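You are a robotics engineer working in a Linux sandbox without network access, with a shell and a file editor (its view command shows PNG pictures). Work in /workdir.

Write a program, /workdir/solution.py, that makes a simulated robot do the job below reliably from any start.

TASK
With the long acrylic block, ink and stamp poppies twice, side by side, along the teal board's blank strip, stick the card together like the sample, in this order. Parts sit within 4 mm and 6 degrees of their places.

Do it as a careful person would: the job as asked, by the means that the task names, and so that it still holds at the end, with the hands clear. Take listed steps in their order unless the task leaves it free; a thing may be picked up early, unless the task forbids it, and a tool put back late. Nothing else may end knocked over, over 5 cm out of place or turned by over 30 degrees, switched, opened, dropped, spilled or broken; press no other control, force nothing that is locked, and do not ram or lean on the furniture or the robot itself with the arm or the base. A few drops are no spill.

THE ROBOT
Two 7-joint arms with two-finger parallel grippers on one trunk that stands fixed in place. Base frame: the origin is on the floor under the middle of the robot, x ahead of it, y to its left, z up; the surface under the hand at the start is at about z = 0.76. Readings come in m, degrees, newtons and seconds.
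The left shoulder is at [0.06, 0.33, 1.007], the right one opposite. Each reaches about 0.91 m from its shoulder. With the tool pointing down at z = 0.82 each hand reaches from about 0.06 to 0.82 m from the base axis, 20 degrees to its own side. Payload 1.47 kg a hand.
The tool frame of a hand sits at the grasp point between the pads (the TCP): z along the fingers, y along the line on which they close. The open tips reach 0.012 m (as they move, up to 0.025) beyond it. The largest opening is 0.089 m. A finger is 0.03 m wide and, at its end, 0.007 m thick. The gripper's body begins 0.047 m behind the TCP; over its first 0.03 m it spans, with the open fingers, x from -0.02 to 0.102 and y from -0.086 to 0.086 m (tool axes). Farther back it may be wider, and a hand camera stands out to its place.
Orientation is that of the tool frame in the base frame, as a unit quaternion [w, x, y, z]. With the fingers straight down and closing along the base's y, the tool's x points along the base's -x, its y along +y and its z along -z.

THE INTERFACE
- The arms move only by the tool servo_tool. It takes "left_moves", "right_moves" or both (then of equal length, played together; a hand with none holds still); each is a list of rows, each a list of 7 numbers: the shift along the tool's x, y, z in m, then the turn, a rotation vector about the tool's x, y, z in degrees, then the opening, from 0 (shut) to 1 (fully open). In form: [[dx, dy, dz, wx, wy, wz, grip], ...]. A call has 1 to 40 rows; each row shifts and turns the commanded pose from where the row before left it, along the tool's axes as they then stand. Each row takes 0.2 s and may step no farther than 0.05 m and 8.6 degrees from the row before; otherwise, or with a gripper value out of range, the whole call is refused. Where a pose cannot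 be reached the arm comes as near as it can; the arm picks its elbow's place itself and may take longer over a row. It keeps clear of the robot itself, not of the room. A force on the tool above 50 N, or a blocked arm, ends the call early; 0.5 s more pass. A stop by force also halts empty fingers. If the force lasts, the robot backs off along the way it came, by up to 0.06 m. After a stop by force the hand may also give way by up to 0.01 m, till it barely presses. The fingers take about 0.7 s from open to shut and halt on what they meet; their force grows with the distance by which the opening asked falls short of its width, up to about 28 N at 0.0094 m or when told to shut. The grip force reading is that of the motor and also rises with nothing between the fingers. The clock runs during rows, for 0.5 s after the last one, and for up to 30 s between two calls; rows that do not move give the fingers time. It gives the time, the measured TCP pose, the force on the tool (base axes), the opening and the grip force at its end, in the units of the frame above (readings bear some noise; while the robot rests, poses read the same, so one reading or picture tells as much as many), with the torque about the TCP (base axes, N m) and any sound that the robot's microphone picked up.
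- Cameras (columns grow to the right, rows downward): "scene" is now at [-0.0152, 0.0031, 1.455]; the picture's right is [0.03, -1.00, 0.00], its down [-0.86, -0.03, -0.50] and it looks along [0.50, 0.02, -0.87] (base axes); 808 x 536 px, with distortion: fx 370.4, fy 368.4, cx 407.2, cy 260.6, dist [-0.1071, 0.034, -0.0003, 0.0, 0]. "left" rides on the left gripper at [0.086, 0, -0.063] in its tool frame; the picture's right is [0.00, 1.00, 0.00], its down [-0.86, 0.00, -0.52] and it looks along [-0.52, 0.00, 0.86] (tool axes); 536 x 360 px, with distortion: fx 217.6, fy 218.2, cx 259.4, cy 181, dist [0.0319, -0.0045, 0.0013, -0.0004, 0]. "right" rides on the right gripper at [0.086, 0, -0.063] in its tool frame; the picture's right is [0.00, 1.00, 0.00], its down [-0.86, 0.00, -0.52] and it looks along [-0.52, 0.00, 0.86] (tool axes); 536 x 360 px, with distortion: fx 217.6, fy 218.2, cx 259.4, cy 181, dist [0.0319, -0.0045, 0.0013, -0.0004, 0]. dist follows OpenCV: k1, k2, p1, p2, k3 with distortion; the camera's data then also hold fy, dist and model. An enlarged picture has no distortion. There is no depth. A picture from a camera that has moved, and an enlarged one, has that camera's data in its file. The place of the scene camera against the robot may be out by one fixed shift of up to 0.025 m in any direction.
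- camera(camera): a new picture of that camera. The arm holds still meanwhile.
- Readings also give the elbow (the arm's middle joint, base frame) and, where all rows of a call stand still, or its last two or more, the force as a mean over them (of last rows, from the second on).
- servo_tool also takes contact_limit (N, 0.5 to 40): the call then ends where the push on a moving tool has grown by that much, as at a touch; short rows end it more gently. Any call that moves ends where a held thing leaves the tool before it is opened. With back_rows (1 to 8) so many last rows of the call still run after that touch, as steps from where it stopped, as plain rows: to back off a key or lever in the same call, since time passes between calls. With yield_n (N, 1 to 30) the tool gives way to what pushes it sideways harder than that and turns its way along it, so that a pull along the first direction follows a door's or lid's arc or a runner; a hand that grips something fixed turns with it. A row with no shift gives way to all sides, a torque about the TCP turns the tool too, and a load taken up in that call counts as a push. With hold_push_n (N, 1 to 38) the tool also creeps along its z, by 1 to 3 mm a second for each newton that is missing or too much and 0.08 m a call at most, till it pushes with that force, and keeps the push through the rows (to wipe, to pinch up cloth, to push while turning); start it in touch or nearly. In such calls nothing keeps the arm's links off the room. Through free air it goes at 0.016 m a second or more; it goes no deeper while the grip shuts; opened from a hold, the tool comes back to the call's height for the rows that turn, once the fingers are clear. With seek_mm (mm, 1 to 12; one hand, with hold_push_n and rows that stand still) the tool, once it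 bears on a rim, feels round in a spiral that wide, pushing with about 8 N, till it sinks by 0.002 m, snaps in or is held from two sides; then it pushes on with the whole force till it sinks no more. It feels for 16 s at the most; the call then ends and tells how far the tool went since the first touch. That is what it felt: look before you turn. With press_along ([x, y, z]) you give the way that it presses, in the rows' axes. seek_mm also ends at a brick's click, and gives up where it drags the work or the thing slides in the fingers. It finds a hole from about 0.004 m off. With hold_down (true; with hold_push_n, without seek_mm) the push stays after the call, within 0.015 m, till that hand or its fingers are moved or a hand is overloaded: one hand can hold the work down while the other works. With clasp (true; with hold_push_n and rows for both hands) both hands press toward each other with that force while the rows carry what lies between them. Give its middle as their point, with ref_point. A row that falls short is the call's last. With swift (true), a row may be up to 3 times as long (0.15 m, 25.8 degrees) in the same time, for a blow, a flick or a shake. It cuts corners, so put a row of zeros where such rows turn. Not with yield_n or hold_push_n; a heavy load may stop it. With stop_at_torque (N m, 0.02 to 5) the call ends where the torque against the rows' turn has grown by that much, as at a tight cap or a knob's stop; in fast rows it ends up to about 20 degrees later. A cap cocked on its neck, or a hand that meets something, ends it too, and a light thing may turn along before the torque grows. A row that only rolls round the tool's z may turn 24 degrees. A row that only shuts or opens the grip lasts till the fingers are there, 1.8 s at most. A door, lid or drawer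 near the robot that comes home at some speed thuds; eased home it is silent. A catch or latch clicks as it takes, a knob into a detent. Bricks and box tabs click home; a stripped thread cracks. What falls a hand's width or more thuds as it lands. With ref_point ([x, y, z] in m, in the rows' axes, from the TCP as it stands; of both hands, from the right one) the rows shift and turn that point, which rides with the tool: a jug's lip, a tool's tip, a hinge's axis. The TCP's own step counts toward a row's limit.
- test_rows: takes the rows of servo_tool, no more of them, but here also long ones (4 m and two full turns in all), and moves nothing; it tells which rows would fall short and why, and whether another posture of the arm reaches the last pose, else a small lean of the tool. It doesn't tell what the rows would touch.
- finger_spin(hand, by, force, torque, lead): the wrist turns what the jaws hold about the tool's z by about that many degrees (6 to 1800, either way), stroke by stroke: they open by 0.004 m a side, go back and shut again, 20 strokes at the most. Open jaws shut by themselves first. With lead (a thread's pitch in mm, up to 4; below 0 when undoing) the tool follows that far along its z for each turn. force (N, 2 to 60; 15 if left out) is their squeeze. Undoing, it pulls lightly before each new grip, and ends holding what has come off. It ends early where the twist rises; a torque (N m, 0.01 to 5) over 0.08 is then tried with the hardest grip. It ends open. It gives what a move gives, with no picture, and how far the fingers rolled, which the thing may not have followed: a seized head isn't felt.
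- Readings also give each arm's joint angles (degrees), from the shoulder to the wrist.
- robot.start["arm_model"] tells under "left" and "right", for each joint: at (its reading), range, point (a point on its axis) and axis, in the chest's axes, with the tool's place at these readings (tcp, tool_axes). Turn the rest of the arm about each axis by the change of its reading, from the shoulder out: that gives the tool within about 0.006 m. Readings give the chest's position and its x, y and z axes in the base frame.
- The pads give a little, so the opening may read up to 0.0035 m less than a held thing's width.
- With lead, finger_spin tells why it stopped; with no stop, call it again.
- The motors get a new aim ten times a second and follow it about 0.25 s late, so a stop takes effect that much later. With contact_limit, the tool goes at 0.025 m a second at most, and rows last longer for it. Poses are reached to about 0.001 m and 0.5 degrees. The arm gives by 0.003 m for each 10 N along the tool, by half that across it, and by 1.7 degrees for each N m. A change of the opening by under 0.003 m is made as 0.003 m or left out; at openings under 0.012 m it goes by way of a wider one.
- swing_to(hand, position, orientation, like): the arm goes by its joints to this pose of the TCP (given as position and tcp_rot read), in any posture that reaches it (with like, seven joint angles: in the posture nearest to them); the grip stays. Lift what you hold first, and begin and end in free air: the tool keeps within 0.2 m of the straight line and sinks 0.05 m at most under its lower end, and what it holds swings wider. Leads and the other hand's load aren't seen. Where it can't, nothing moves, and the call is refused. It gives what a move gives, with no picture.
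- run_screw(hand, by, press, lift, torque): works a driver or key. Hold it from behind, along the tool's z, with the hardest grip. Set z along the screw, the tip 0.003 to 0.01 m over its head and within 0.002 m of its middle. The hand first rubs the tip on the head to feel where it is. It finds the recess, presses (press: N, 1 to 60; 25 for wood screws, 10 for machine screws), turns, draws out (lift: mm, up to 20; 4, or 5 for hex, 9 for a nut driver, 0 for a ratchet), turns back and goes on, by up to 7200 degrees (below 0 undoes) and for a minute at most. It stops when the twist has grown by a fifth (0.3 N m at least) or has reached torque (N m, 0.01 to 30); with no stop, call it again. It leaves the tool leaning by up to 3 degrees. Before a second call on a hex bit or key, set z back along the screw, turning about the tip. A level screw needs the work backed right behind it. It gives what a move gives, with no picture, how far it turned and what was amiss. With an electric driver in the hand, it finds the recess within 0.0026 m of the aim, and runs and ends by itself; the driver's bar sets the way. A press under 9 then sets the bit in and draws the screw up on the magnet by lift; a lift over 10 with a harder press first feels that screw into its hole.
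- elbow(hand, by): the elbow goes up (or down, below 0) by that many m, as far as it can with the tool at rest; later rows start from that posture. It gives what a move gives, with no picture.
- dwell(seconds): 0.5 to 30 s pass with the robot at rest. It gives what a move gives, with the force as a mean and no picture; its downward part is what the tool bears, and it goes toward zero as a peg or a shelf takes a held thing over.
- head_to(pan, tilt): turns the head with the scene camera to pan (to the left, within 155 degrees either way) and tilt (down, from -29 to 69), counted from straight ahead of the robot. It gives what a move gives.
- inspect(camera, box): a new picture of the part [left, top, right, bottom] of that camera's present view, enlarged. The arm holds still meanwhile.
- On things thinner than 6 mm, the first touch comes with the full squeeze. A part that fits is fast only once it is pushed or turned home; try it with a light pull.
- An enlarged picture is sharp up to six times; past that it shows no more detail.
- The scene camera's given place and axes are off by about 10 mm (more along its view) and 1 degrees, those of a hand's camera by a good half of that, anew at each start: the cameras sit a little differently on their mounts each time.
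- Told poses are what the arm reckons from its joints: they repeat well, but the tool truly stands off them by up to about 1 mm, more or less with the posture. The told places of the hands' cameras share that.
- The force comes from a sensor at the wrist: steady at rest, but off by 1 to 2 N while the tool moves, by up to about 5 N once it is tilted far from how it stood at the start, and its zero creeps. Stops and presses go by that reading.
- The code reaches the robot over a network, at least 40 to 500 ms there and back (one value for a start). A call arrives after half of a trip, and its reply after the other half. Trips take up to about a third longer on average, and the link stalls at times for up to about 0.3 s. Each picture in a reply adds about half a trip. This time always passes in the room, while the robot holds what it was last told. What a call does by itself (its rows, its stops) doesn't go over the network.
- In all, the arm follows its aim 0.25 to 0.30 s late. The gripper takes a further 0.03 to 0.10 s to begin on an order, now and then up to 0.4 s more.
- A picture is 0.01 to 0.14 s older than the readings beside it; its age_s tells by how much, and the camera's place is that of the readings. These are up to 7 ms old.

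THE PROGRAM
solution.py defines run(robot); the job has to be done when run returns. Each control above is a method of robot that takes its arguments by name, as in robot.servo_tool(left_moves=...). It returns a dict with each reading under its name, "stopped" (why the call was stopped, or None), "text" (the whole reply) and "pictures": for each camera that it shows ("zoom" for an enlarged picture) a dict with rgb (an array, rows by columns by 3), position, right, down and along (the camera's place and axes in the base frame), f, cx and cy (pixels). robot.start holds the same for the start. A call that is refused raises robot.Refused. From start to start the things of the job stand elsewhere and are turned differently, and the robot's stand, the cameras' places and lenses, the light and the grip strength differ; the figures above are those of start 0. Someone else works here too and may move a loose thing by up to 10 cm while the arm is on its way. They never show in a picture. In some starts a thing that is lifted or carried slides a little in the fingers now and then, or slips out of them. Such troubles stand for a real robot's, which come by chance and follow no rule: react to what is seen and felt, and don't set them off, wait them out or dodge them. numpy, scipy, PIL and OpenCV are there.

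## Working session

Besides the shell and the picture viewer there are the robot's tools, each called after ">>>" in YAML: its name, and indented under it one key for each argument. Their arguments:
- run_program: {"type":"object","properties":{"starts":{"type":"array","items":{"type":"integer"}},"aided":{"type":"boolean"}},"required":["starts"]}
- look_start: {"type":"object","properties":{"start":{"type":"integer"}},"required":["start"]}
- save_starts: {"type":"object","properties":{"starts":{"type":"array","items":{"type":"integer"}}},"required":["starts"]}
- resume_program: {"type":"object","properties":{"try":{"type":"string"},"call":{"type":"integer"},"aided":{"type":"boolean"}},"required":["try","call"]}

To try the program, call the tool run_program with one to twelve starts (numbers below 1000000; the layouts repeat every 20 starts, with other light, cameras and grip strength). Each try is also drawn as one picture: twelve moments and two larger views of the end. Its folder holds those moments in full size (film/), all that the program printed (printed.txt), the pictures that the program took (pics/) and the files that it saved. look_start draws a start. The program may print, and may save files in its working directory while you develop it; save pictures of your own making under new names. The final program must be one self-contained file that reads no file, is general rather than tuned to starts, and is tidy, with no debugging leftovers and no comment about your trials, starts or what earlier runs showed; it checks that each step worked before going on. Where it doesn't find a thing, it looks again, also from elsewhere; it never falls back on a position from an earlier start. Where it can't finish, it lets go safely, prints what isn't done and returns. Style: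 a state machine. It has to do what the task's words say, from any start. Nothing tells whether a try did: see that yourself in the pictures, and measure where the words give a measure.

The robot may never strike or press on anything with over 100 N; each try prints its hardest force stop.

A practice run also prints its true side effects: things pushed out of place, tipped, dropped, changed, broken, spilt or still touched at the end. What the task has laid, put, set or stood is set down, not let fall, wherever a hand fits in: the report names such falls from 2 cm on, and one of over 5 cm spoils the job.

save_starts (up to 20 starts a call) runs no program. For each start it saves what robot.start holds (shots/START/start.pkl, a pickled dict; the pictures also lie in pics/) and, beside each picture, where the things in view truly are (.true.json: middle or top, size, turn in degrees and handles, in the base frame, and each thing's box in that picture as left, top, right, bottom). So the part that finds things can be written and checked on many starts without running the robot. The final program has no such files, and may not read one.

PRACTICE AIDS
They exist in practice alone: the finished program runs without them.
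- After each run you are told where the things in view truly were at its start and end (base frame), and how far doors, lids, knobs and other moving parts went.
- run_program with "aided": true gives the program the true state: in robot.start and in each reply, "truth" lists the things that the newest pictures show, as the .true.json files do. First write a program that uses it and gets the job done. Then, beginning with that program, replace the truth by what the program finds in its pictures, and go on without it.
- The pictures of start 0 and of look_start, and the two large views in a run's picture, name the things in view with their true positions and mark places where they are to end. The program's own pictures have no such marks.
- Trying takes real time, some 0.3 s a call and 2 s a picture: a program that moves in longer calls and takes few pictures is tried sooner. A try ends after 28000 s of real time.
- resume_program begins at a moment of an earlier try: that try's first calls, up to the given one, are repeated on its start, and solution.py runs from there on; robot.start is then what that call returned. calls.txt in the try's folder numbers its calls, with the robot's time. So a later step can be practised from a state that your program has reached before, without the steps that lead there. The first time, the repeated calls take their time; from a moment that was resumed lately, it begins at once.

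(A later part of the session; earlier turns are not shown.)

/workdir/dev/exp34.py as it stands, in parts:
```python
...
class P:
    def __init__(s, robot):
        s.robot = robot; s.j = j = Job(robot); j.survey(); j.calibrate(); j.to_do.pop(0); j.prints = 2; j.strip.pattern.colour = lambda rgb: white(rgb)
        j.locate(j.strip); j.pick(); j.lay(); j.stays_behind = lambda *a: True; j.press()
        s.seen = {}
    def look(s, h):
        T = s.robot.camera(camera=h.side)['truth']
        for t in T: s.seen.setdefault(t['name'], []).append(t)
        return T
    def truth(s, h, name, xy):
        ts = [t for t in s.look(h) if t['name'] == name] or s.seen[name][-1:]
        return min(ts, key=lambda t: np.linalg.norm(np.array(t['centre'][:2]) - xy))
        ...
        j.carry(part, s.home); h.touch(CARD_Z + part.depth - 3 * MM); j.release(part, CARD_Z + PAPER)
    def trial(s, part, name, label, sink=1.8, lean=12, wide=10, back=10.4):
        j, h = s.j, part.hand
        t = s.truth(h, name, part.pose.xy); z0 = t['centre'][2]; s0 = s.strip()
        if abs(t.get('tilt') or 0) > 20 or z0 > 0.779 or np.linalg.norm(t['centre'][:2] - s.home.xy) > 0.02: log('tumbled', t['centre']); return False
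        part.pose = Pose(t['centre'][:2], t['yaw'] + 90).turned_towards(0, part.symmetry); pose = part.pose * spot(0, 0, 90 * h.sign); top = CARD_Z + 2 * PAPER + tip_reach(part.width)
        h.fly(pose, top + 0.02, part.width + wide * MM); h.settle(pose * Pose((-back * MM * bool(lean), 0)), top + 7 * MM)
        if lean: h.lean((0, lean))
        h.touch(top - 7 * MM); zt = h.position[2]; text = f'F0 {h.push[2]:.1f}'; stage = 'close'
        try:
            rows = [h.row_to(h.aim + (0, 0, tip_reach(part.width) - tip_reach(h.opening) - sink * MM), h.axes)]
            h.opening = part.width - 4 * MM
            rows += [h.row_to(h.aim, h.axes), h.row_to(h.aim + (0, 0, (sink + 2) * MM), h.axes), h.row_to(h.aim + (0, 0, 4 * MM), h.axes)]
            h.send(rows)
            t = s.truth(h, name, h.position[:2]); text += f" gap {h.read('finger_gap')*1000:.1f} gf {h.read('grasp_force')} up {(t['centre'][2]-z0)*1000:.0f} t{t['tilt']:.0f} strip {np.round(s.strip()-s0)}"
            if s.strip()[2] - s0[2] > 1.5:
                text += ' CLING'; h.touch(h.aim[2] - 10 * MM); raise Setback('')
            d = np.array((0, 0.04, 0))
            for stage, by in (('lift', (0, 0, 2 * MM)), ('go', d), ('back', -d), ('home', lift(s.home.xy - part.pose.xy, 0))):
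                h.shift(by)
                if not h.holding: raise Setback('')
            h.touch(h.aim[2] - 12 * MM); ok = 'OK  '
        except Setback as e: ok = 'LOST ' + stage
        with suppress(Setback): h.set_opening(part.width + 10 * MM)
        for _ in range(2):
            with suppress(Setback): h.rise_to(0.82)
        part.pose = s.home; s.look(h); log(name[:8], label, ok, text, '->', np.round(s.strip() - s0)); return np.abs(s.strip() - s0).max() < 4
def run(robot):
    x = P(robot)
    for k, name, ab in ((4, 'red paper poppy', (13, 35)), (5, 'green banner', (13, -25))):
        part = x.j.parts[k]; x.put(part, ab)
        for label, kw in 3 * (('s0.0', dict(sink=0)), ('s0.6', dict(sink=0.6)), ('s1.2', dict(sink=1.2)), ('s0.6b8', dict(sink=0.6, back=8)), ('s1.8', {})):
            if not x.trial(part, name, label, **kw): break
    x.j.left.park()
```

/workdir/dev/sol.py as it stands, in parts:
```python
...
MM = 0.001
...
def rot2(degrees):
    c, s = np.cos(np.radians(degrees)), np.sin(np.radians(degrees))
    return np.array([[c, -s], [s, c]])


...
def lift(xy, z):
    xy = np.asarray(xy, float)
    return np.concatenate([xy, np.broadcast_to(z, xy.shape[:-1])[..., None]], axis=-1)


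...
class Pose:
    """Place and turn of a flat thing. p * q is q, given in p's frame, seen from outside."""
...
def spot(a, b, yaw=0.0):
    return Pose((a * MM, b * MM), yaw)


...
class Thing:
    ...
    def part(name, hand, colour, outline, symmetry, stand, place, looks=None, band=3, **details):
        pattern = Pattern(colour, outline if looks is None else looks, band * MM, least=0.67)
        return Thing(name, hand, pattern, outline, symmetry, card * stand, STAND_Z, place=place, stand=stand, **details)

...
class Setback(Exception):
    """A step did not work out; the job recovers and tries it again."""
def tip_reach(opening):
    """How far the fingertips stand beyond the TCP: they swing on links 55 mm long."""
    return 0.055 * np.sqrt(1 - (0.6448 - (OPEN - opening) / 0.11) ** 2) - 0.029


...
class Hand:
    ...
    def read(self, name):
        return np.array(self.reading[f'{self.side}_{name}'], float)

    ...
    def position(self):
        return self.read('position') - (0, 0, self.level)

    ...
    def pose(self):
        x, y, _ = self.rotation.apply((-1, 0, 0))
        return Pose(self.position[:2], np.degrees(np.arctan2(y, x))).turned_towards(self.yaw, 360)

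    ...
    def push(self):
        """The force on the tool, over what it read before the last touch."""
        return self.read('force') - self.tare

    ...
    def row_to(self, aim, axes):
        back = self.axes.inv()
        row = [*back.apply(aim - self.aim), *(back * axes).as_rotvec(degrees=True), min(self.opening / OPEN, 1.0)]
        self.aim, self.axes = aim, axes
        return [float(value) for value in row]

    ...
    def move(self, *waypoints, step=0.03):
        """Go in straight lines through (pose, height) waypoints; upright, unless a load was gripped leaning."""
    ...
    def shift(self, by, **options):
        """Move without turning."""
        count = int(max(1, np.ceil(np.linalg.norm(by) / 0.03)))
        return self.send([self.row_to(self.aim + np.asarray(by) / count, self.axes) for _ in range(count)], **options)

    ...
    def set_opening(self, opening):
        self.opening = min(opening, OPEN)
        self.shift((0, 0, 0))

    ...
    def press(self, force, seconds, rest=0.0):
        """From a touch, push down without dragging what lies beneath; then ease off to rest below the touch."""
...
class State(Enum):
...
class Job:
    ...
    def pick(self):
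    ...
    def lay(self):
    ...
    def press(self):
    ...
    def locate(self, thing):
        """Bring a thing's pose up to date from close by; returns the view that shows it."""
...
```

>>> run_program:
  starts: [6,13,18]
  aided: true

```text
start 6: the program crashed; ended at 125 s after 86 calls; force stops 0; side effects: none; picture: runs/078_start6/film.png
truly, at the start (base frame, m): long acrylic block middle [0.499, -0.415, 0.772], turned -10.0 degrees; blank strip middle [0.287, -0.162, 0.78], turned -90.0 degrees; red dotted border middle [0.365, -0.162, 0.78], turned -90.0 degrees; red dotted border middle [0.407, -0.162, 0.78], turned -90.0 degrees; green banner middle [0.403, 0.17, 0.78], turned -90.0 degrees; red paper poppy middle [0.343, 0.208, 0.78], turned -90.0 degrees; orange paper poppy middle [0.343, 0.136, 0.78], turned -90.0 degrees; black poppy centre middle [0.279, 0.208, 0.781], turned -90.0 degrees; black poppy centre middle [0.279, 0.136, 0.781], turned -90.0 degrees; sample card easel middle [0.404, 0.01, 0.831], turned -90.0 degrees; black ink pad middle [0.342, -0.335, 0.769], turned -9.0 degrees; teal layout board middle [0.335, 0.01, 0.769], turned -90.0 degrees; cream card base middle [0.295, 0.01, 0.772], turned -90.0 degrees; poppy field cling stamp middle [0.499, -0.415, 0.762], turned 170.0 degrees; grid paper middle [0.636, 0.048, 0.763], its own corners [[0.497, 0.264, 0.763], [0.496, -0.168, 0.763], [0.775, -0.169, 0.763], [0.776, 0.263, 0.763]], 100% lying open; white card strip middle [0.652, 0.045, 0.765], its own corners [[0.625, 0.116, 0.766], [0.622, -0.024, 0.765], [0.679, -0.025, 0.765], [0.682, 0.114, 0.766]], 100% lying open
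truly, at the end (base frame, m): long acrylic block middle [0.499, -0.415, 0.772], turned -10.0 degrees; blank strip middle [0.309, 0.01, 0.774], turned -90.0 degrees; red dotted border middle [0.365, -0.162, 0.78], turned -90.0 degrees; red dotted border middle [0.407, -0.162, 0.78], turned -90.0 degrees; green banner middle [0.403, 0.17, 0.78], turned -90.0 degrees; red paper poppy middle [0.343, 0.208, 0.78], turned -90.0 degrees; orange paper poppy middle [0.343, 0.136, 0.78], turned -90.0 degrees; black poppy centre middle [0.279, 0.208, 0.781], turned -90.0 degrees; black poppy centre middle [0.279, 0.136, 0.781], turned -90.0 degrees; sample card easel middle [0.404, 0.01, 0.831], turned -90.0 degrees; dragonfly cling stamp middle [0.646, 0.198, 0.767], turned -79.0 degrees; grid paper middle [0.636, 0.048, 0.763], its own corners [[0.497, 0.264, 0.763], [0.496, -0.168, 0.763], [0.775, -0.169, 0.763], [0.776, 0.263, 0.763]], 100% lying open; folded white card base middle [0.654, 0.072, 0.764], its own corners [[0.603, 0.142, 0.765], [0.603, 0.002, 0.765], [0.603, 0.002, 0.764], [0.603, 0.142, 0.764]], 52% lying open; white card strip middle [0.652, 0.045, 0.765], its own corners [[0.625, 0.116, 0.766], [0.622, -0.024, 0.765], [0.679, -0.025, 0.765], [0.682, 0.114, 0.766]], 100% lying open; wheat ear cling stamp middle [0.634, 0.26, 0.767], turned 11.0 degrees; teal layout board middle [0.335, 0.01, 0.769], turned -90.0 degrees
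truly, parts that move: stamp cleaner spray trigger turns from 0 (shut) to 20 (open) degrees: -0 at the start, -0 to -0 on the way, -0 at the end; plate of the stamping platform turns from 0 (shut) to 108 (open) degrees: -0.2 at the start, -0.2 to -0.2 on the way, -0.2 at the end
Traceback (most recent call last):
  File "solution.py", line 1445, in run
    x = P(robot)
  File "solution.py", line 1405, in __init__
    while state is not State.NEXT: state = getattr(j, state.name.lower())()
                                           ~~~~~~~~~~~~~~~~~~~~~~~~~~~~~~^^
  File "solution.py", line 810, in find
    view = self.locate(thing)
  File "solution.py", line 1136, in locate
    self.search(thing)
    ~~~~~~~~~~~^^^^^^^
  File "solution.py", line 1157, in search
    self.measure_base(thing)
    ~~~~~~~~~~~~~~~~~^^^^^^^
  File "solution.py", line 1188, in measure_base
    hand.fly(grip * spot(-20, 0) if side < 0 else grip * spot(20, 0), thing.base + 0.12)
    ~~~~~~~~^^^^^^^^^^^^^^^^^^^^^^^^^^^^^^^^^^^^^^^^^^^^^^^^^^^^^^^^^^^^^^^^^^^^^^^^^^^^
  File "solution.py", line 636, in fly
    self.move((pose, cruise), (pose, z), step=0.04)
    ~~~~~~~~~^^^^^^^^^^^^^^^^^^^^^^^^^^^^^^^^^^^^^^
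  File "solution.py", line 606, in move
    self.send([self.row_to(point[:3], downward(point[3], self.leaning)) for point in stretch])
    ~~~~~~~~~^^^^^^^^^^^^^^^^^^^^^^^^^^^^^^^^^^^^^^^^^^^^^^^^^^^^^^^^^^^^^^^^^^^^^^^^^^^^^^^^^
  File "solution.py", line 591, in send
    raise Setback(stopped or f'the {self.side} arm fell short')
<run_path>.Setback: the right arm fell short

start 13: the program crashed; ended at 150 s after 100 calls; force stops 0; side effects: pc board is still touched; picture: runs/078_start13/film.png
truly, at the start (base frame, m): long acrylic block middle [0.617, -0.414, 0.772], turned 9.0 degrees; blank strip middle [0.337, -0.212, 0.78], turned -90.0 degrees; red dotted border middle [0.415, -0.212, 0.78], turned -90.0 degrees; red dotted border middle [0.457, -0.212, 0.78], turned -90.0 degrees; green banner middle [0.453, 0.12, 0.78], turned -90.0 degrees; red paper poppy middle [0.393, 0.158, 0.78], turned -90.0 degrees; orange paper poppy middle [0.393, 0.086, 0.78], turned -90.0 degrees; black poppy centre middle [0.329, 0.158, 0.781], turned -90.0 degrees; black poppy centre middle [0.329, 0.086, 0.781], turned -90.0 degrees; sample card easel middle [0.454, -0.04, 0.831], turned -90.0 degrees; black ink pad middle [0.4, -0.427, 0.769], turned 1.0 degrees; cream card base middle [0.345, -0.04, 0.772], turned -90.0 degrees; teal layout board middle [0.385, -0.04, 0.769], turned -90.0 degrees; poppy field cling stamp middle [0.618, -0.414, 0.762], turned -171.0 degrees; stamp cleaner spray trigger middle [0.548, -0.72, 0.94], turned to -0.0 degrees (shut 0.0, open 20.0); stamp scrub pad middle [0.595, -0.6, 0.767], turned -93.0 degrees
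truly, at the end (base frame, m): long acrylic block middle [0.617, -0.414, 0.772], turned 9.0 degrees; blank strip middle [0.359, -0.04, 0.774], turned -90.0 degrees; red dotted border middle [0.415, -0.212, 0.78], turned -90.0 degrees; red dotted border middle [0.457, -0.212, 0.78], turned -90.0 degrees; green banner middle [0.453, 0.12, 0.78], turned -90.0 degrees; red paper poppy middle [0.393, 0.158, 0.78], turned -90.0 degrees; orange paper poppy middle [0.393, 0.086, 0.78], turned -90.0 degrees; black poppy centre middle [0.329, 0.158, 0.781], turned -90.0 degrees; black poppy centre middle [0.329, 0.086, 0.781], turned -90.0 degrees; sample card easel middle [0.454, -0.04, 0.831], turned -90.0 degrees; teal layout board middle [0.385, -0.04, 0.769], turned -90.0 degrees; cream card base middle [0.345, -0.04, 0.772], turned -90.0 degrees; black ink pad middle [0.4, -0.427, 0.769], turned 1.0 degrees; poppy field cling stamp middle [0.618, -0.414, 0.762], turned -171.0 degrees; grid paper middle [0.686, -0.002, 0.763], its own corners [[0.547, 0.214, 0.763], [0.546, -0.218, 0.763], [0.825, -0.219, 0.763], [0.826, 0.213, 0.763]], 100% lying open; white card strip middle [0.702, -0.005, 0.765], its own corners [[0.675, 0.066, 0.766], [0.672, -0.074, 0.765], [0.729, -0.075, 0.765], [0.732, 0.064, 0.766]], 100% lying open
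truly, parts that move: stamp cleaner spray trigger turns from 0 (shut) to 20 (open) degrees: -0 at the start, -0 to -0 on the way, -0 at the end; plate of the stamping platform turns from 0 (shut) to 108 (open) degrees: -0.2 at the start, -0.2 to -0.2 on the way, -0.2 at the end
Traceback (most recent call last):
  File "solution.py", line 1445, in run
    x = P(robot)
  File "solution.py", line 1405, in __init__
    while state is not State.NEXT: state = getattr(j, state.name.lower())()
                                           ~~~~~~~~~~~~~~~~~~~~~~~~~~~~~~^^
  File "solution.py", line 857, in pick
    raise Setback(f'the fingers missed the {thing.name}')
<run_path>.Setback: the fingers missed the strip

start 18: the program crashed; ended at 122 s after 87 calls; force stops 0; side effects: none; picture: runs/078_start18/film.png
truly, at the start (base frame, m): long acrylic block middle [0.704, -0.342, 0.772], turned 159.0 degrees; blank strip middle [0.437, -0.162, 0.78], turned -90.0 degrees; red dotted border middle [0.515, -0.162, 0.78], turned -90.0 degrees; red dotted border middle [0.557, -0.162, 0.78], turned -90.0 degrees; green banner middle [0.553, 0.17, 0.78], turned -90.0 degrees; red paper poppy middle [0.493, 0.208, 0.78], turned -90.0 degrees; orange paper poppy middle [0.493, 0.136, 0.78], turned -90.0 degrees; black poppy centre middle [0.429, 0.208, 0.781], turned -90.0 degrees; black poppy centre middle [0.429, 0.136, 0.781], turned -90.0 degrees; sample card easel middle [0.554, 0.01, 0.831], turned -90.0 degrees; cream card base middle [0.445, 0.01, 0.772], turned -90.0 degrees; teal layout board middle [0.485, 0.01, 0.769], turned -90.0 degrees; black ink pad middle [0.493, -0.322, 0.769], turned -5.0 degrees
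truly, at the end (base frame, m): long acrylic block middle [0.704, -0.342, 0.772], turned 159.0 degrees; blank strip middle [0.459, 0.01, 0.774], turned -90.0 degrees; red dotted border middle [0.515, -0.162, 0.78], turned -90.0 degrees; red dotted border middle [0.557, -0.162, 0.78], turned -90.0 degrees; green banner middle [0.553, 0.17, 0.78], turned -90.0 degrees; red paper poppy middle [0.493, 0.208, 0.78], turned -90.0 degrees; orange paper poppy middle [0.493, 0.136, 0.78], turned -90.0 degrees; black poppy centre middle [0.429, 0.208, 0.781], turned -90.0 degrees; black poppy centre middle [0.429, 0.136, 0.781], turned -90.0 degrees; sample card easel middle [0.554, 0.01, 0.831], turned -90.0 degrees; teal layout board middle [0.485, 0.01, 0.769], turned -90.0 degrees; cream card base middle [0.445, 0.01, 0.772], turned -90.0 degrees; grid paper middle [0.786, 0.048, 0.763], its own corners [[0.647, 0.264, 0.763], [0.646, -0.168, 0.763], [0.925, -0.169, 0.763], [0.926, 0.263, 0.763]], 100% lying open; white card strip middle [0.802, 0.045, 0.765], its own corners [[0.775, 0.116, 0.766], [0.772, -0.024, 0.765], [0.829, -0.025, 0.765], [0.832, 0.114, 0.766]], 100% lying open; folded white card base middle [0.804, 0.072, 0.764], its own corners [[0.753, 0.142, 0.765], [0.753, 0.002, 0.765], [0.753, 0.002, 0.764], [0.753, 0.142, 0.764]], 52% lying open; black cutting mat middle [0.848, 0.043, 0.761], turned -90.0 degrees
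truly, parts that move: stamp cleaner spray trigger turns from 0 (shut) to 20 (open) degrees: -0 at the start, -0 to -0 on the way, -0 at the end
Traceback (most recent call last):
  File "solution.py", line 1445, in run
    x = P(robot)
  File "solution.py", line 1405, in __init__
    while state is not State.NEXT: state = getattr(j, state.name.lower())()
                                           ~~~~~~~~~~~~~~~~~~~~~~~~~~~~~~^^
  File "solution.py", line 810, in find
    view = self.locate(thing)
  File "solution.py", line 1136, in locate
    self.search(thing)
    ~~~~~~~~~~~^^^^^^^
  File "solution.py", line 1157, in search
    self.measure_base(thing)
    ~~~~~~~~~~~~~~~~~^^^^^^^
  File "solution.py", line 1188, in measure_base
    hand.fly(grip * spot(-20, 0) if side < 0 else grip * spot(20, 0), thing.base + 0.12)
    ~~~~~~~~^^^^^^^^^^^^^^^^^^^^^^^^^^^^^^^^^^^^^^^^^^^^^^^^^^^^^^^^^^^^^^^^^^^^^^^^^^^^
  File "solution.py", line 636, in fly
    self.move((pose, cruise), (pose, z), step=0.04)
    ~~~~~~~~~^^^^^^^^^^^^^^^^^^^^^^^^^^^^^^^^^^^^^^
  File "solution.py", line 606, in move
    self.send([self.row_to(point[:3], downward(point[3], self.leaning)) for point in stretch])
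    ~~~~~~~~~^^^^^^^^^^^^^^^^^^^^^^^^^^^^^^^^^^^^^^^^^^^^^^^^^^^^^^^^^^^^^^^^^^^^^^^^^^^^^^^^^
  File "solution.py", line 591, in send
    raise Setback(stopped or f'the {self.side} arm fell short')
<run_path>.Setback: the right arm fell short
```

```bash
cd /workdir; for f in runs/078_start*/exp.txt; do echo $f; cat $f | sed 's/-0\./0./g; s/\. */ /g' | cut -c1-120; done
```

```text
runs/078_start13/exp.txt
runs/078_start18/exp.txt
runs/078_start6/exp.txt
```

```bash
cd /workdir/dev; python3 - <<'EOF'
s=open('exp34.py').read()
s=s.replace("""        state = State.FIND
        while state is not State.NEXT: state = getattr(j, state.name.lower())()
""","""        j.locate(j.strip); j.pick(); j.lay(); j.stays_behind = lambda *a: True; j.press()
""")
open('exp34.py','w').write(s)
EOF
cat sol.py exp34.py > ../solution.py
```

```text
(no output)
```

>>> run_program:
  starts: [6,13,18]
  aided: true

```text
start 6: the program ran to its end; ended at 639 s after 594 calls; force stops 0; side effects: none; picture: runs/079_start6/film.png
truly, at the start (base frame, m): long acrylic block middle [0.499, -0.415, 0.772], turned -10.0 degrees; blank strip middle [0.287, -0.162, 0.78], turned -90.0 degrees; red dotted border middle [0.365, -0.162, 0.78], turned -90.0 degrees; red dotted border middle [0.407, -0.162, 0.78], turned -90.0 degrees; green banner middle [0.403, 0.17, 0.78], turned -90.0 degrees; red paper poppy middle [0.343, 0.208, 0.78], turned -90.0 degrees; orange paper poppy middle [0.343, 0.136, 0.78], turned -90.0 degrees; black poppy centre middle [0.279, 0.208, 0.781], turned -90.0 degrees; black poppy centre middle [0.279, 0.136, 0.781], turned -90.0 degrees; sample card easel middle [0.404, 0.01, 0.831], turned -90.0 degrees; black ink pad middle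 [0.342, -0.335, 0.769], turned -9.0 degrees; teal layout board middle [0.335, 0.01, 0.769], turned -90.0 degrees; cream card base middle [0.295, 0.01, 0.772], turned -90.0 degrees; poppy field cling stamp middle [0.499, -0.415, 0.762], turned 170.0 degrees; grid paper middle [0.636, 0.048, 0.763], its own corners [[0.497, 0.264, 0.763], [0.496, -0.168, 0.763], [0.775, -0.169, 0.763], [0.776, 0.263, 0.763]], 100% lying open; white card strip middle [0.652, 0.045, 0.765], its own corners [[0.625, 0.116, 0.766], [0.622, -0.024, 0.765], [0.679, -0.025, 0.765], [0.682, 0.114, 0.766]], 100% lying open
truly, at the end (base frame, m): long acrylic block middle [0.499, -0.415, 0.772], turned -10.0 degrees; blank strip middle [0.308, 0.011, 0.774], turned -91.0 degrees; red dotted border middle [0.365, -0.162, 0.78], turned -90.0 degrees; red dotted border middle [0.407, -0.162, 0.78], turned -90.0 degrees; green banner middle [0.31, -0.015, 0.776], turned -91.0 degrees; red paper poppy middle [0.31, 0.044, 0.776], turned -89.0 degrees; orange paper poppy middle [0.343, 0.136, 0.78], turned -90.0 degrees; black poppy centre middle [0.279, 0.208, 0.781], turned -90.0 degrees; black poppy centre middle [0.279, 0.136, 0.781], turned -90.0 degrees; stamp cleaner spray trigger middle [0.498, -0.67, 0.94], turned to -0.0 degrees (shut 0.0, open 20.0); stamp cleaner spray middle [0.525, -0.685, 0.872], turned -30.0 degrees; black ink pad middle [0.342, -0.335, 0.769], turned -9.0 degrees; poppy field cling stamp middle [0.499, -0.415, 0.762], turned 170.0 degrees; stamp scrub pad middle [0.545, -0.55, 0.767], turned -93.0 degrees; plate of the stamping platform middle [0.576, 0.57, 0.775], turned to -0.2 degrees (shut 0.0, open 108.0); butterfly cling stamp middle [0.58, 0.57, 0.77],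 turned 90.0 degrees
truly, parts that move: stamp cleaner spray trigger turns from 0 (shut) to 20 (open) degrees: -0 at the start, -0 to -0 on the way, -0 at the end; plate of the stamping platform turns from 0 (shut) to 108 (open) degrees: -0.2 at the start, -0.2 to -0.2 on the way, -0.2 at the end

start 13: the program ran to its end; ended at 580 s after 527 calls; force stops 0; side effects: none; picture: runs/079_start13/film.png
truly, at the start (base frame, m): long acrylic block middle [0.617, -0.414, 0.772], turned 9.0 degrees; blank strip middle [0.337, -0.212, 0.78], turned -90.0 degrees; red dotted border middle [0.415, -0.212, 0.78], turned -90.0 degrees; red dotted border middle [0.457, -0.212, 0.78], turned -90.0 degrees; green banner middle [0.453, 0.12, 0.78], turned -90.0 degrees; red paper poppy middle [0.393, 0.158, 0.78], turned -90.0 degrees; orange paper poppy middle [0.393, 0.086, 0.78], turned -90.0 degrees; black poppy centre middle [0.329, 0.158, 0.781], turned -90.0 degrees; black poppy centre middle [0.329, 0.086, 0.781], turned -90.0 degrees; sample card easel middle [0.454, -0.04, 0.831], turned -90.0 degrees; black ink pad middle [0.4, -0.427, 0.769], turned 1.0 degrees; cream card base middle [0.345, -0.04, 0.772], turned -90.0 degrees; teal layout board middle [0.385, -0.04, 0.769], turned -90.0 degrees; poppy field cling stamp middle [0.618, -0.414, 0.762], turned -171.0 degrees; stamp cleaner spray trigger middle [0.548, -0.72, 0.94], turned to -0.0 degrees (shut 0.0, open 20.0); stamp scrub pad middle [0.595, -0.6, 0.767], turned -93.0 degrees
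truly, at the end (base frame, m): long acrylic block middle [0.617, -0.414, 0.772], turned 9.0 degrees; blank strip middle [0.366, -0.04, 0.775], turned -89.0 degrees; red dotted border middle [0.415, -0.212, 0.78], turned -90.0 degrees; red dotted border middle [0.457, -0.212, 0.78], turned -90.0 degrees; green banner middle [0.367, -0.067, 0.777], turned -89.0 degrees; red paper poppy middle [0.366, -0.006, 0.777], turned -89.0 degrees; orange paper poppy middle [0.392, 0.086, 0.78], turned -90.0 degrees; black poppy centre middle [0.328, 0.158, 0.781], turned -90.0 degrees; black poppy centre middle [0.328, 0.086, 0.781], turned -90.0 degrees; black ink pad middle [0.4, -0.427, 0.769], turned 1.0 degrees; stamp cleaner spray trigger middle [0.548, -0.72, 0.94], turned to -0.0 degrees (shut 0.0, open 20.0); stamp cleaner spray middle [0.575, -0.735, 0.872], turned -30.0 degrees; stamp scrub pad middle [0.595, -0.6, 0.767], turned -93.0 degrees; plate of the stamping platform middle [0.626, 0.52, 0.775], turned to -0.2 degrees (shut 0.0, open 108.0); butterfly cling stamp middle [0.63, 0.52, 0.77], turned 90.0 degrees; poppy field cling stamp middle [0.618, -0.414, 0.762], turned -171.0 degrees
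truly, parts that move: stamp cleaner spray trigger turns from 0 (shut) to 20 (open) degrees: -0 at the start, -0 to -0 on the way, -0 at the end; plate of the stamping platform turns from 0 (shut) to 108 (open) degrees: -0.2 at the start, -0.2 to -0.2 on the way, -0.2 at the end; poppy stamp case lid turns from 0 (shut) to 184 (open) degrees: -0 at the start, -0 to -0 on the way, -0 at the end

start 18: the program ran to its end; ended at 376 s after 350 calls; force stops 0; side effects: none; picture: runs/079_start18/film.png
truly, at the start (base frame, m): long acrylic block middle [0.704, -0.342, 0.772], turned 159.0 degrees; blank strip middle [0.437, -0.162, 0.78], turned -90.0 degrees; red dotted border middle [0.515, -0.162, 0.78], turned -90.0 degrees; red dotted border middle [0.557, -0.162, 0.78], turned -90.0 degrees; green banner middle [0.553, 0.17, 0.78], turned -90.0 degrees; red paper poppy middle [0.493, 0.208, 0.78], turned -90.0 degrees; orange paper poppy middle [0.493, 0.136, 0.78], turned -90.0 degrees; black poppy centre middle [0.429, 0.208, 0.781], turned -90.0 degrees; black poppy centre middle [0.429, 0.136, 0.781], turned -90.0 degrees; sample card easel middle [0.554, 0.01, 0.831], turned -90.0 degrees; cream card base middle [0.445, 0.01, 0.772], turned -90.0 degrees; teal layout board middle [0.485, 0.01, 0.769], turned -90.0 degrees; black ink pad middle [0.493, -0.322, 0.769], turned -5.0 degrees
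truly, at the end (base frame, m): long acrylic block middle [0.704, -0.342, 0.772], turned 159.0 degrees; blank strip middle [0.463, 0.01, 0.775], turned -90.0 degrees; red dotted border middle [0.515, -0.162, 0.78], turned -90.0 degrees; red dotted border middle [0.557, -0.162, 0.78], turned -90.0 degrees; green banner middle [0.463, -0.015, 0.777], turned -89.0 degrees; red paper poppy middle [0.463, 0.046, 0.777], turned -89.0 degrees; orange paper poppy middle [0.493, 0.136, 0.78], turned -90.0 degrees; stamp cleaner spray trigger middle [0.648, -0.67, 0.94], turned to -0.0 degrees (shut 0.0, open 20.0); black ink pad middle [0.493, -0.322, 0.769], turned -5.0 degrees; stamp cleaner spray middle [0.675, -0.685, 0.872], turned -30.0 degrees
truly, parts that move: stamp cleaner spray trigger turns from 0 (shut) to 20 (open) degrees: -0 at the start, -0 to -0 on the way, -0 at the end; poppy stamp case lid turns from 0 (shut) to 184 (open) degrees: -0 at the start, -0 to -0 on the way, -0 at the end
```

```bash
cd /workdir; for f in runs/079_start*/exp.txt; do echo $f; cat $f | sed 's/-0\.\([] ]\)/0\1/g; s/\.\([] ]\)/\1/g; s/  */ /g' | cut -c1-120; done
```

```text
runs/079_start13/exp.txt
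red pape s0.0 LOST close F0 2.1 -> [-1 0 0]
red pape s0.6 LOST close F0 1.4 -> [1 0 0]
red pape s1.2 LOST close F0 0.5 -> [0 0 0]
red pape s0.6b8 LOST close F0 1.1 -> [-1 0 0]
red pape s1.8 LOST close F0 1.2 -> [1 0 0]
red pape s0.0 LOST close F0 1.5 -> [-1 0 0]
red pape s0.6 LOST close F0 1.3 -> [0 0 0]
red pape s1.2 LOST close F0 0.6 -> [1 0 0]
red pape s0.6b8 LOST close F0 1.0 -> [0 0 0]
red pape s1.8 LOST close F0 0.8 -> [0 0 0]
red pape s0.0 LOST close F0 1.1 -> [-1 0 0]
red pape s0.6 LOST close F0 0.0 -> [0 0 0]
red pape s1.2 LOST lift F0 1.0 gap 19.6 gf 0.1 up 0 t0 strip [0 0 0] -> [0 0 0]
red pape s0.6b8 LOST lift F0 0.6 gap 20.5 gf 0.0 up 0 t0 strip [0 0 0] -> [0 0 0]
red pape s1.8 LOST close F0 0.7 -> [1 0 0]
green ba s0.0 LOST close F0 1.0 gap 20.0 gf 17.3 up 6 t0 strip [0 0 5] CLING -> [-1 -1 1]
green ba s0.6 LOST close F0 0.6 gap 20.0 gf 16.7 up 6 t1 strip [0 0 5] CLING -> [1 0 0]
green ba s1.2 LOST close F0 0.3 gap 20.0 gf 17.9 up 5 t1 strip [-1 0 5] CLING -> [-1 0 0]
green ba s0.6b8 LOST close F0 0.7 gap 20.0 gf 17.9 up 5 t1 strip [1 0 4] CLING -> [0 0 0]
green ba s1.8 OK F0 1.1 gap 20.0 gf 17.7 up 6 t1 strip [1 0 0] -> [1 1 0]
green ba s0.0 LOST close F0 0.9 gap 20.0 gf 17.5 up 6 t1 strip [0 0 5] CLING -> [ 0 -1 0]
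green ba s0.6 LOST close F0 1.3 gap 20.0 gf 17.5 up 6 t1 strip [0 1 5] CLING -> [-1 1 -1]
green ba s1.2 LOST close F0 1.0 gap 20.0 gf 17.1 up 5 t0 strip [0 0 5] CLING -> [1 0 0]
green ba s0.6b8 OK F0 0.7 gap 20.0 gf 15.3 up 6 t0 strip [-1 0 0] -> [0 0 0]
green ba s1.8 OK F0 0.8 gap 20.0 gf 18.1 up 6 t0 strip [0 0 0] -> [ 0 -1 0]
green ba s0.0 LOST close F0 1.1 gap 20.0 gf 16.2 up 6 t1 strip [0 1 5] CLING -> [3 1 1]
green ba s0.6 LOST close F0 0.3 gap 20.0 gf 18.8 up 6 t1 strip [-1 0 5] CLING -> [4 0 0]
runs/079_start18/exp.txt
red pape s0.0 LOST lift F0 0.6 gap 20.4 gf 0.1 up 0 t0 strip [0 0 0] -> [0 0 0]
red pape s0.6 LOST close F0 0.3 -> [0 0 0]
red pape s1.2 LOST close F0 1.1 -> [0 0 0]
red pape s0.6b8 LOST lift F0 0.7 gap 19.6 gf 0.0 up 0 t0 strip [0 0 0] -> [0 0 0]
red pape s1.8 LOST close F0 0.9 -> [0 0 0]
red pape s0.0 LOST lift F0 1.6 gap 20.9 gf 0.1 up 0 t0 strip [0 0 0] -> [0 0 0]
red pape s0.6 LOST lift F0 0.3 gap 19.6 gf 0.1 up 0 t0 strip [0 0 0] -> [0 0 0]
red pape s1.2 LOST close F0 0.5 -> [0 0 0]
red pape s0.6b8 LOST lift F0 0.8 gap 18.8 gf 0.0 up 0 t0 strip [0 0 0] -> [0 0 0]
red pape s1.8 LOST close F0 0.8 -> [0 0 0]
red pape s0.0 LOST lift F0 0.7 gap 19.6 gf 0.1 up 0 t0 strip [0 0 0] -> [0 0 0]
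red pape s0.6 LOST lift F0 0.9 gap 20.4 gf 0.1 up 0 t0 strip [0 0 0] -> [0 0 0]
red pape s1.2 LOST close F0 0.7 -> [0 0 0]
red pape s0.6b8 LOST lift F0 0.8 gap 19.6 gf 0.0 up 0 t0 strip [0 0 0] -> [0 0 0]
red pape s1.8 LOST close F0 0.9 -> [0 0 0]
green ba s0.0 LOST close F0 0.5 gap 20.0 gf 17.2 up 6 t0 strip [1 0 5] CLING -> [5 0 1]
runs/079_start6/exp.txt
red pape s0.0 LOST close F0 1.1 -> [0 0 0]
red pape s0.6 LOST lift F0 1.3 gap 19.9 gf 0.1 up 0 t0 strip [0 0 0] -> [0 0 0]
red pape s1.2 LOST close F0 1.6 -> [1 0 0]
red pape s0.6b8 LOST lift F0 1.3 gap 20.7 gf 0.1 up 0 t0 strip [-1 0 0] -> [-1 0 0]
red pape s1.8 LOST close F0 1.4 -> [1 0 0]
red pape s0.0 LOST close F0 1.1 -> [0 0 0]
red pape s0.6 LOST lift F0 1.4 gap 19.6 gf 0.1 up 0 t0 strip [ 0 -1 0] -> [ 0 -1 0]
red pape s1.2 LOST close F0 2.3 -> [0 0 0]
red pape s0.6b8 LOST lift F0 1.6 gap 19.9 gf 0.1 up 0 t0 strip [0 0 0] -> [0 0 0]
red pape s1.8 LOST close F0 1.5 -> [0 0 0]
red pape s0.0 LOST lift F0 1.4 gap 20.3 gf 0.1 up 0 t0 strip [0 0 0] -> [0 0 0]
red pape s0.6 LOST close F0 0.7 -> [0 0 0]
red pape s1.2 LOST close F0 1.1 -> [0 0 0]
red pape s0.6b8 LOST close F0 1.9 -> [0 0 0]
red pape s1.8 LOST close F0 0.5 -> [0 0 0]
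green ba s0.0 OK F0 2.0 gap 19.9 gf 16.5 up 6 t0 strip [0 0 0] -> [0 0 0]
green ba s0.6 LOST close F0 2.0 gap 19.9 gf 17.5 up 6 t0 strip [0 0 5] CLING -> [0 0 0]
green ba s1.2 LOST close F0 2.0 gap 19.9 gf 16.2 up 6 t0 strip [0 0 4] CLING -> [0 0 0]
green ba s0.6b8 OK F0 1.8 gap 19.9 gf 15.6 up 5 t1 strip [0 0 0] -> [0 0 0]
green ba s1.8 OK F0 1.3 gap 19.9 gf 17.6 up 6 t0 strip [0 1 0] -> [0 0 0]
green ba s0.0 LOST close F0 1.4 gap 19.9 gf 17.9 up 6 t0 strip [1 0 5] CLING -> [0 0 1]
green ba s0.6 LOST close F0 1.1 gap 19.9 gf 16.6 up 5 t0 strip [0 0 4] CLING -> [ 0 0 -1]
green ba s1.2 OK F0 2.3 gap 19.9 gf 15.4 up 6 t0 strip [0 0 0] -> [0 0 0]
green ba s0.6b8 LOST close F0 0.3 gap 19.9 gf 17.6 up 6 t0 strip [-1 0 5] CLING -> [-1 0 0]
green ba s1.8 OK F0 1.3 gap 19.9 gf 17.6 up 6 t0 strip [0 1 0] -> [0 1 0]
green ba s0.0 LOST close F0 1.0 gap 19.9 gf 17.0 up 5 t0 strip [ 0 -1 5] CLING -> [ 1 -1 0]
green ba s0.6 OK F0 2.0 gap 19.9 gf 17.3 up 5 t0 strip [0 0 0] -> [0 0 0]
green ba s1.2 OK F0 1.7 gap 19.9 gf 17.2 up 5 t0 strip [0 1 0] -> [-1 1 0]
green ba s0.6b8 OK F0 0.3 gap 19.9 gf 18.1 up 5 t0 strip [0 0 0] -> [0 0 0]
green ba s1.8 OK F0 1.8 gap 19.9 gf 18.6 up 6 t2 strip [ 0 -1 0] -> [0 0 0]
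```

```bash
cd /workdir/dev; python3 - <<'EOF'
s=open('exp34.py').read()
a=s.index("            rows = [h.row_to(h.aim + (0, 0, tip_reach(part.width)"); b=s.index("            t = s.truth(h, name, h.position[:2]); text +=")
s=s[:a]+"""            h.shift((0, 0, tip_reach(part.width) - tip_reach(h.opening) - sink * MM)); h.set_opening(part.width - 4 * MM); text += f' F1 {h.push[2]:.1f}'
            if not h.holding: raise Setback('')
            s.look(h); stage = 'free'
            if slide or twist:
                h.shift((0, 0, (sink + 0.8) * MM))
                if slide: h.shift(lift(rot2(h.yaw) @ (slide * MM, 0), 0)); text += f' Fs {np.hypot(*h.push[:2]):.1f}'
                if twist: p = h.pose; z = h.aim[2]; h.move((Pose(h.aim[:2], h.yaw + twist), z), (Pose(h.aim[:2], h.yaw), z))
                h.shift((0, 0, 5 * MM))
            else: h.shift((0, 0, (sink + 6) * MM))
"""+s[b:]
s=s.replace("wide=10, back=10.4):","wide=12, back=10.4, slide=0, twist=0):").replace("part.pose * spot(0, 0, 90 * h.sign)","part.pose * spot(0, 0, 90 * h.sign + 18 * (part.symmetry == 72))")
s=s.replace("for k, name, ab in ((4, 'red paper poppy', (13, 35)), (5, 'green banner', (13, -25))):","for k, name, ab in ((4, 'red paper poppy', (13, 40)), (5, 'green banner', (13, -25))):")
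s=s.replace("""3 * (('s0.0', dict(sink=0)), ('s0.6', dict(sink=0.6)), ('s1.2', dict(sink=1.2)), ('s0.6b8', dict(sink=0.6, back=8)), ('s1.8', {})):""",
"""3 * (('slide', dict(slide=4)), ('twist', dict(twist=10)), ('s0slide', dict(sink=0, slide=4)), ('s2.7', dict(sink=2.7)), ('s1.8', {})):""")
s=s.replace("h.home","h.home").replace("lift(s.home.xy - part.pose.xy, 0))","lift(s.home.xy - part.pose.xy - rot2(h.yaw) @ (slide * MM, 0), 0))")
open('exp35.py','w').write(s)
EOF
cat sol.py exp35.py > ../solution.py; python3 -m py_compile ../solution.py
```

```text
(no output)
```

>>> run_program:
  starts: [6,13,18]
  aided: true

```text
start 6: the program ran to its end; ended at 610 s after 586 calls; force stops 0; side effects: none; picture: runs/080_start6/film.png
truly, at the start (base frame, m): long acrylic block middle [0.499, -0.415, 0.772], turned -10.0 degrees; blank strip middle [0.287, -0.162, 0.78], turned -90.0 degrees; red dotted border middle [0.365, -0.162, 0.78], turned -90.0 degrees; red dotted border middle [0.407, -0.162, 0.78], turned -90.0 degrees; green banner middle [0.403, 0.17, 0.78], turned -90.0 degrees; red paper poppy middle [0.343, 0.208, 0.78], turned -90.0 degrees; orange paper poppy middle [0.343, 0.136, 0.78], turned -90.0 degrees; black poppy centre middle [0.279, 0.208, 0.781], turned -90.0 degrees; black poppy centre middle [0.279, 0.136, 0.781], turned -90.0 degrees; sample card easel middle [0.404, 0.01, 0.831], turned -90.0 degrees; black ink pad middle [0.342, -0.335, 0.769], turned -9.0 degrees; teal layout board middle [0.335, 0.01, 0.769], turned -90.0 degrees; cream card base middle [0.295, 0.01, 0.772], turned -90.0 degrees; poppy field cling stamp middle [0.499, -0.415, 0.762], turned 170.0 degrees; grid paper middle [0.636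, 0.048, 0.763], its own corners [[0.497, 0.264, 0.763], [0.496, -0.168, 0.763], [0.775, -0.169, 0.763], [0.776, 0.263, 0.763]], 100% lying open; white card strip middle [0.652, 0.045, 0.765], its own corners [[0.625, 0.116, 0.766], [0.622, -0.024, 0.765], [0.679, -0.025, 0.765], [0.682, 0.114, 0.766]], 100% lying open
truly, at the end (base frame, m): long acrylic block middle [0.499, -0.415, 0.772], turned -10.0 degrees; blank strip middle [0.304, 0.018, 0.774], turned -95.0 degrees; red dotted border middle [0.365, -0.162, 0.78], turned -90.0 degrees; red dotted border middle [0.407, -0.162, 0.78], turned -90.0 degrees; green banner middle [0.312, 0.011, 0.778], turned -85.0 degrees; red paper poppy middle [0.309, 0.049, 0.776], turned -96.0 degrees; orange paper poppy middle [0.343, 0.136, 0.78], turned -90.0 degrees; black poppy centre middle [0.279, 0.208, 0.781], turned -90.0 degrees; black poppy centre middle [0.279, 0.136, 0.781], turned -90.0 degrees; stamp cleaner spray trigger middle [0.498, -0.67, 0.94], turned to -0.0 degrees (shut 0.0, open 20.0); stamp cleaner spray middle [0.525, -0.685, 0.872], turned -30.0 degrees; black ink pad middle [0.342, -0.335, 0.769], turned -9.0 degrees; poppy field cling stamp middle [0.499, -0.415, 0.762], turned 170.0 degrees; stamp scrub pad middle [0.545, -0.55, 0.767], turned -93.0 degrees; plate of the stamping platform middle [0.576, 0.57, 0.775], turned to -0.2 degrees (shut 0.0, open 108.0); butterfly cling stamp middle [0.58, 0.57, 0.77], turned 90.0 degrees
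truly, parts that move: stamp cleaner spray trigger turns from 0 (shut) to 20 (open) degrees: -0 at the start, -0 to -0 on the way, -0 at the end; plate of the stamping platform turns from 0 (shut) to 108 (open) degrees: -0.2 at the start, -0.2 to -0.2 on the way, -0.2 at the end

start 13: the program ran to its end; ended at 543 s after 505 calls; force stops 0; side effects: none; picture: runs/080_start13/film.png
truly, at the start (base frame, m): long acrylic block middle [0.617, -0.414, 0.772], turned 9.0 degrees; blank strip middle [0.337, -0.212, 0.78], turned -90.0 degrees; red dotted border middle [0.415, -0.212, 0.78], turned -90.0 degrees; red dotted border middle [0.457, -0.212, 0.78], turned -90.0 degrees; green banner middle [0.453, 0.12, 0.78], turned -90.0 degrees; red paper poppy middle [0.393, 0.158, 0.78], turned -90.0 degrees; orange paper poppy middle [0.393, 0.086, 0.78], turned -90.0 degrees; black poppy centre middle [0.329, 0.158, 0.781], turned -90.0 degrees; black poppy centre middle [0.329, 0.086, 0.781], turned -90.0 degrees; sample card easel middle [0.454, -0.04, 0.831], turned -90.0 degrees; black ink pad middle [0.4, -0.427, 0.769], turned 1.0 degrees; cream card base middle [0.345, -0.04, 0.772], turned -90.0 degrees; teal layout board middle [0.385, -0.04, 0.769], turned -90.0 degrees; poppy field cling stamp middle [0.618, -0.414, 0.762], turned -171.0 degrees; stamp cleaner spray trigger middle [0.548, -0.72, 0.94], turned to -0.0 degrees (shut 0.0, open 20.0); stamp scrub pad middle [0.595, -0.6, 0.767], turned -93.0 degrees
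truly, at the end (base frame, m): long acrylic block middle [0.617, -0.414, 0.772], turned 9.0 degrees; blank strip middle [0.354, -0.033, 0.774], turned -93.0 degrees; red dotted border middle [0.415, -0.212, 0.78], turned -90.0 degrees; red dotted border middle [0.457, -0.212, 0.78], turned -90.0 degrees; green banner middle [0.358, -0.061, 0.776], turned -90.0 degrees; red paper poppy middle [0.357, 0.003, 0.776], turned -91.0 degrees; orange paper poppy middle [0.392, 0.086, 0.78], turned -90.0 degrees; black poppy centre middle [0.328, 0.158, 0.781], turned -90.0 degrees; black poppy centre middle [0.328, 0.086, 0.781], turned -90.0 degrees; black ink pad middle [0.4, -0.427, 0.769], turned 1.0 degrees; stamp cleaner spray trigger middle [0.548, -0.72, 0.94], turned to -0.0 degrees (shut 0.0, open 20.0); stamp cleaner spray middle [0.575, -0.735, 0.872], turned -30.0 degrees; stamp scrub pad middle [0.595, -0.6, 0.767], turned -93.0 degrees; plate of the stamping platform middle [0.626, 0.52, 0.775], turned to -0.2 degrees (shut 0.0, open 108.0); butterfly cling stamp middle [0.63, 0.52, 0.77], turned 90.0 degrees; poppy field cling stamp middle [0.618, -0.414, 0.762], turned -171.0 degrees
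truly, parts that move: stamp cleaner spray trigger turns from 0 (shut) to 20 (open) degrees: -0 at the start, -0 to -0 on the way, -0 at the end; plate of the stamping platform turns from 0 (shut) to 108 (open) degrees: -0.2 at the start, -0.2 to -0.2 on the way, -0.2 at the end; poppy stamp case lid turns from 0 (shut) to 184 (open) degrees: -0 at the start, -0 to -0 on the way, -0 at the end

start 18: the program ran to its end; ended at 548 s after 549 calls; force stops 0; side effects: none; picture: runs/080_start18/film.png
truly, at the start (base frame, m): long acrylic block middle [0.704, -0.342, 0.772], turned 159.0 degrees; blank strip middle [0.437, -0.162, 0.78], turned -90.0 degrees; red dotted border middle [0.515, -0.162, 0.78], turned -90.0 degrees; red dotted border middle [0.557, -0.162, 0.78], turned -90.0 degrees; green banner middle [0.553, 0.17, 0.78], turned -90.0 degrees; red paper poppy middle [0.493, 0.208, 0.78], turned -90.0 degrees; orange paper poppy middle [0.493, 0.136, 0.78], turned -90.0 degrees; black poppy centre middle [0.429, 0.208, 0.781], turned -90.0 degrees; black poppy centre middle [0.429, 0.136, 0.781], turned -90.0 degrees; sample card easel middle [0.554, 0.01, 0.831], turned -90.0 degrees; cream card base middle [0.445, 0.01, 0.772], turned -90.0 degrees; teal layout board middle [0.485, 0.01, 0.769], turned -90.0 degrees; black ink pad middle [0.493, -0.322, 0.769], turned -5.0 degrees
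truly, at the end (base frame, m): long acrylic block middle [0.704, -0.342, 0.772], turned 159.0 degrees; blank strip middle [0.458, 0.019, 0.774], turned -89.0 degrees; red dotted border middle [0.515, -0.162, 0.78], turned -90.0 degrees; red dotted border middle [0.557, -0.162, 0.78], turned -90.0 degrees; green banner middle [0.458, -0.011, 0.776], turned -90.0 degrees; red paper poppy middle [0.458, 0.054, 0.776], turned -89.0 degrees; orange paper poppy middle [0.493, 0.136, 0.78], turned -90.0 degrees; stamp cleaner spray trigger middle [0.648, -0.67, 0.94], turned to -0.0 degrees (shut 0.0, open 20.0); black ink pad middle [0.493, -0.322, 0.769], turned -5.0 degrees; stamp cleaner spray middle [0.675, -0.685, 0.872], turned -30.0 degrees
truly, parts that move: stamp cleaner spray trigger turns from 0 (shut) to 20 (open) degrees: -0 at the start, -0 to -0 on the way, -0 at the end; poppy stamp case lid turns from 0 (shut) to 184 (open) degrees: -0 at the start, -0 to -0 on the way, -0 at the end
```

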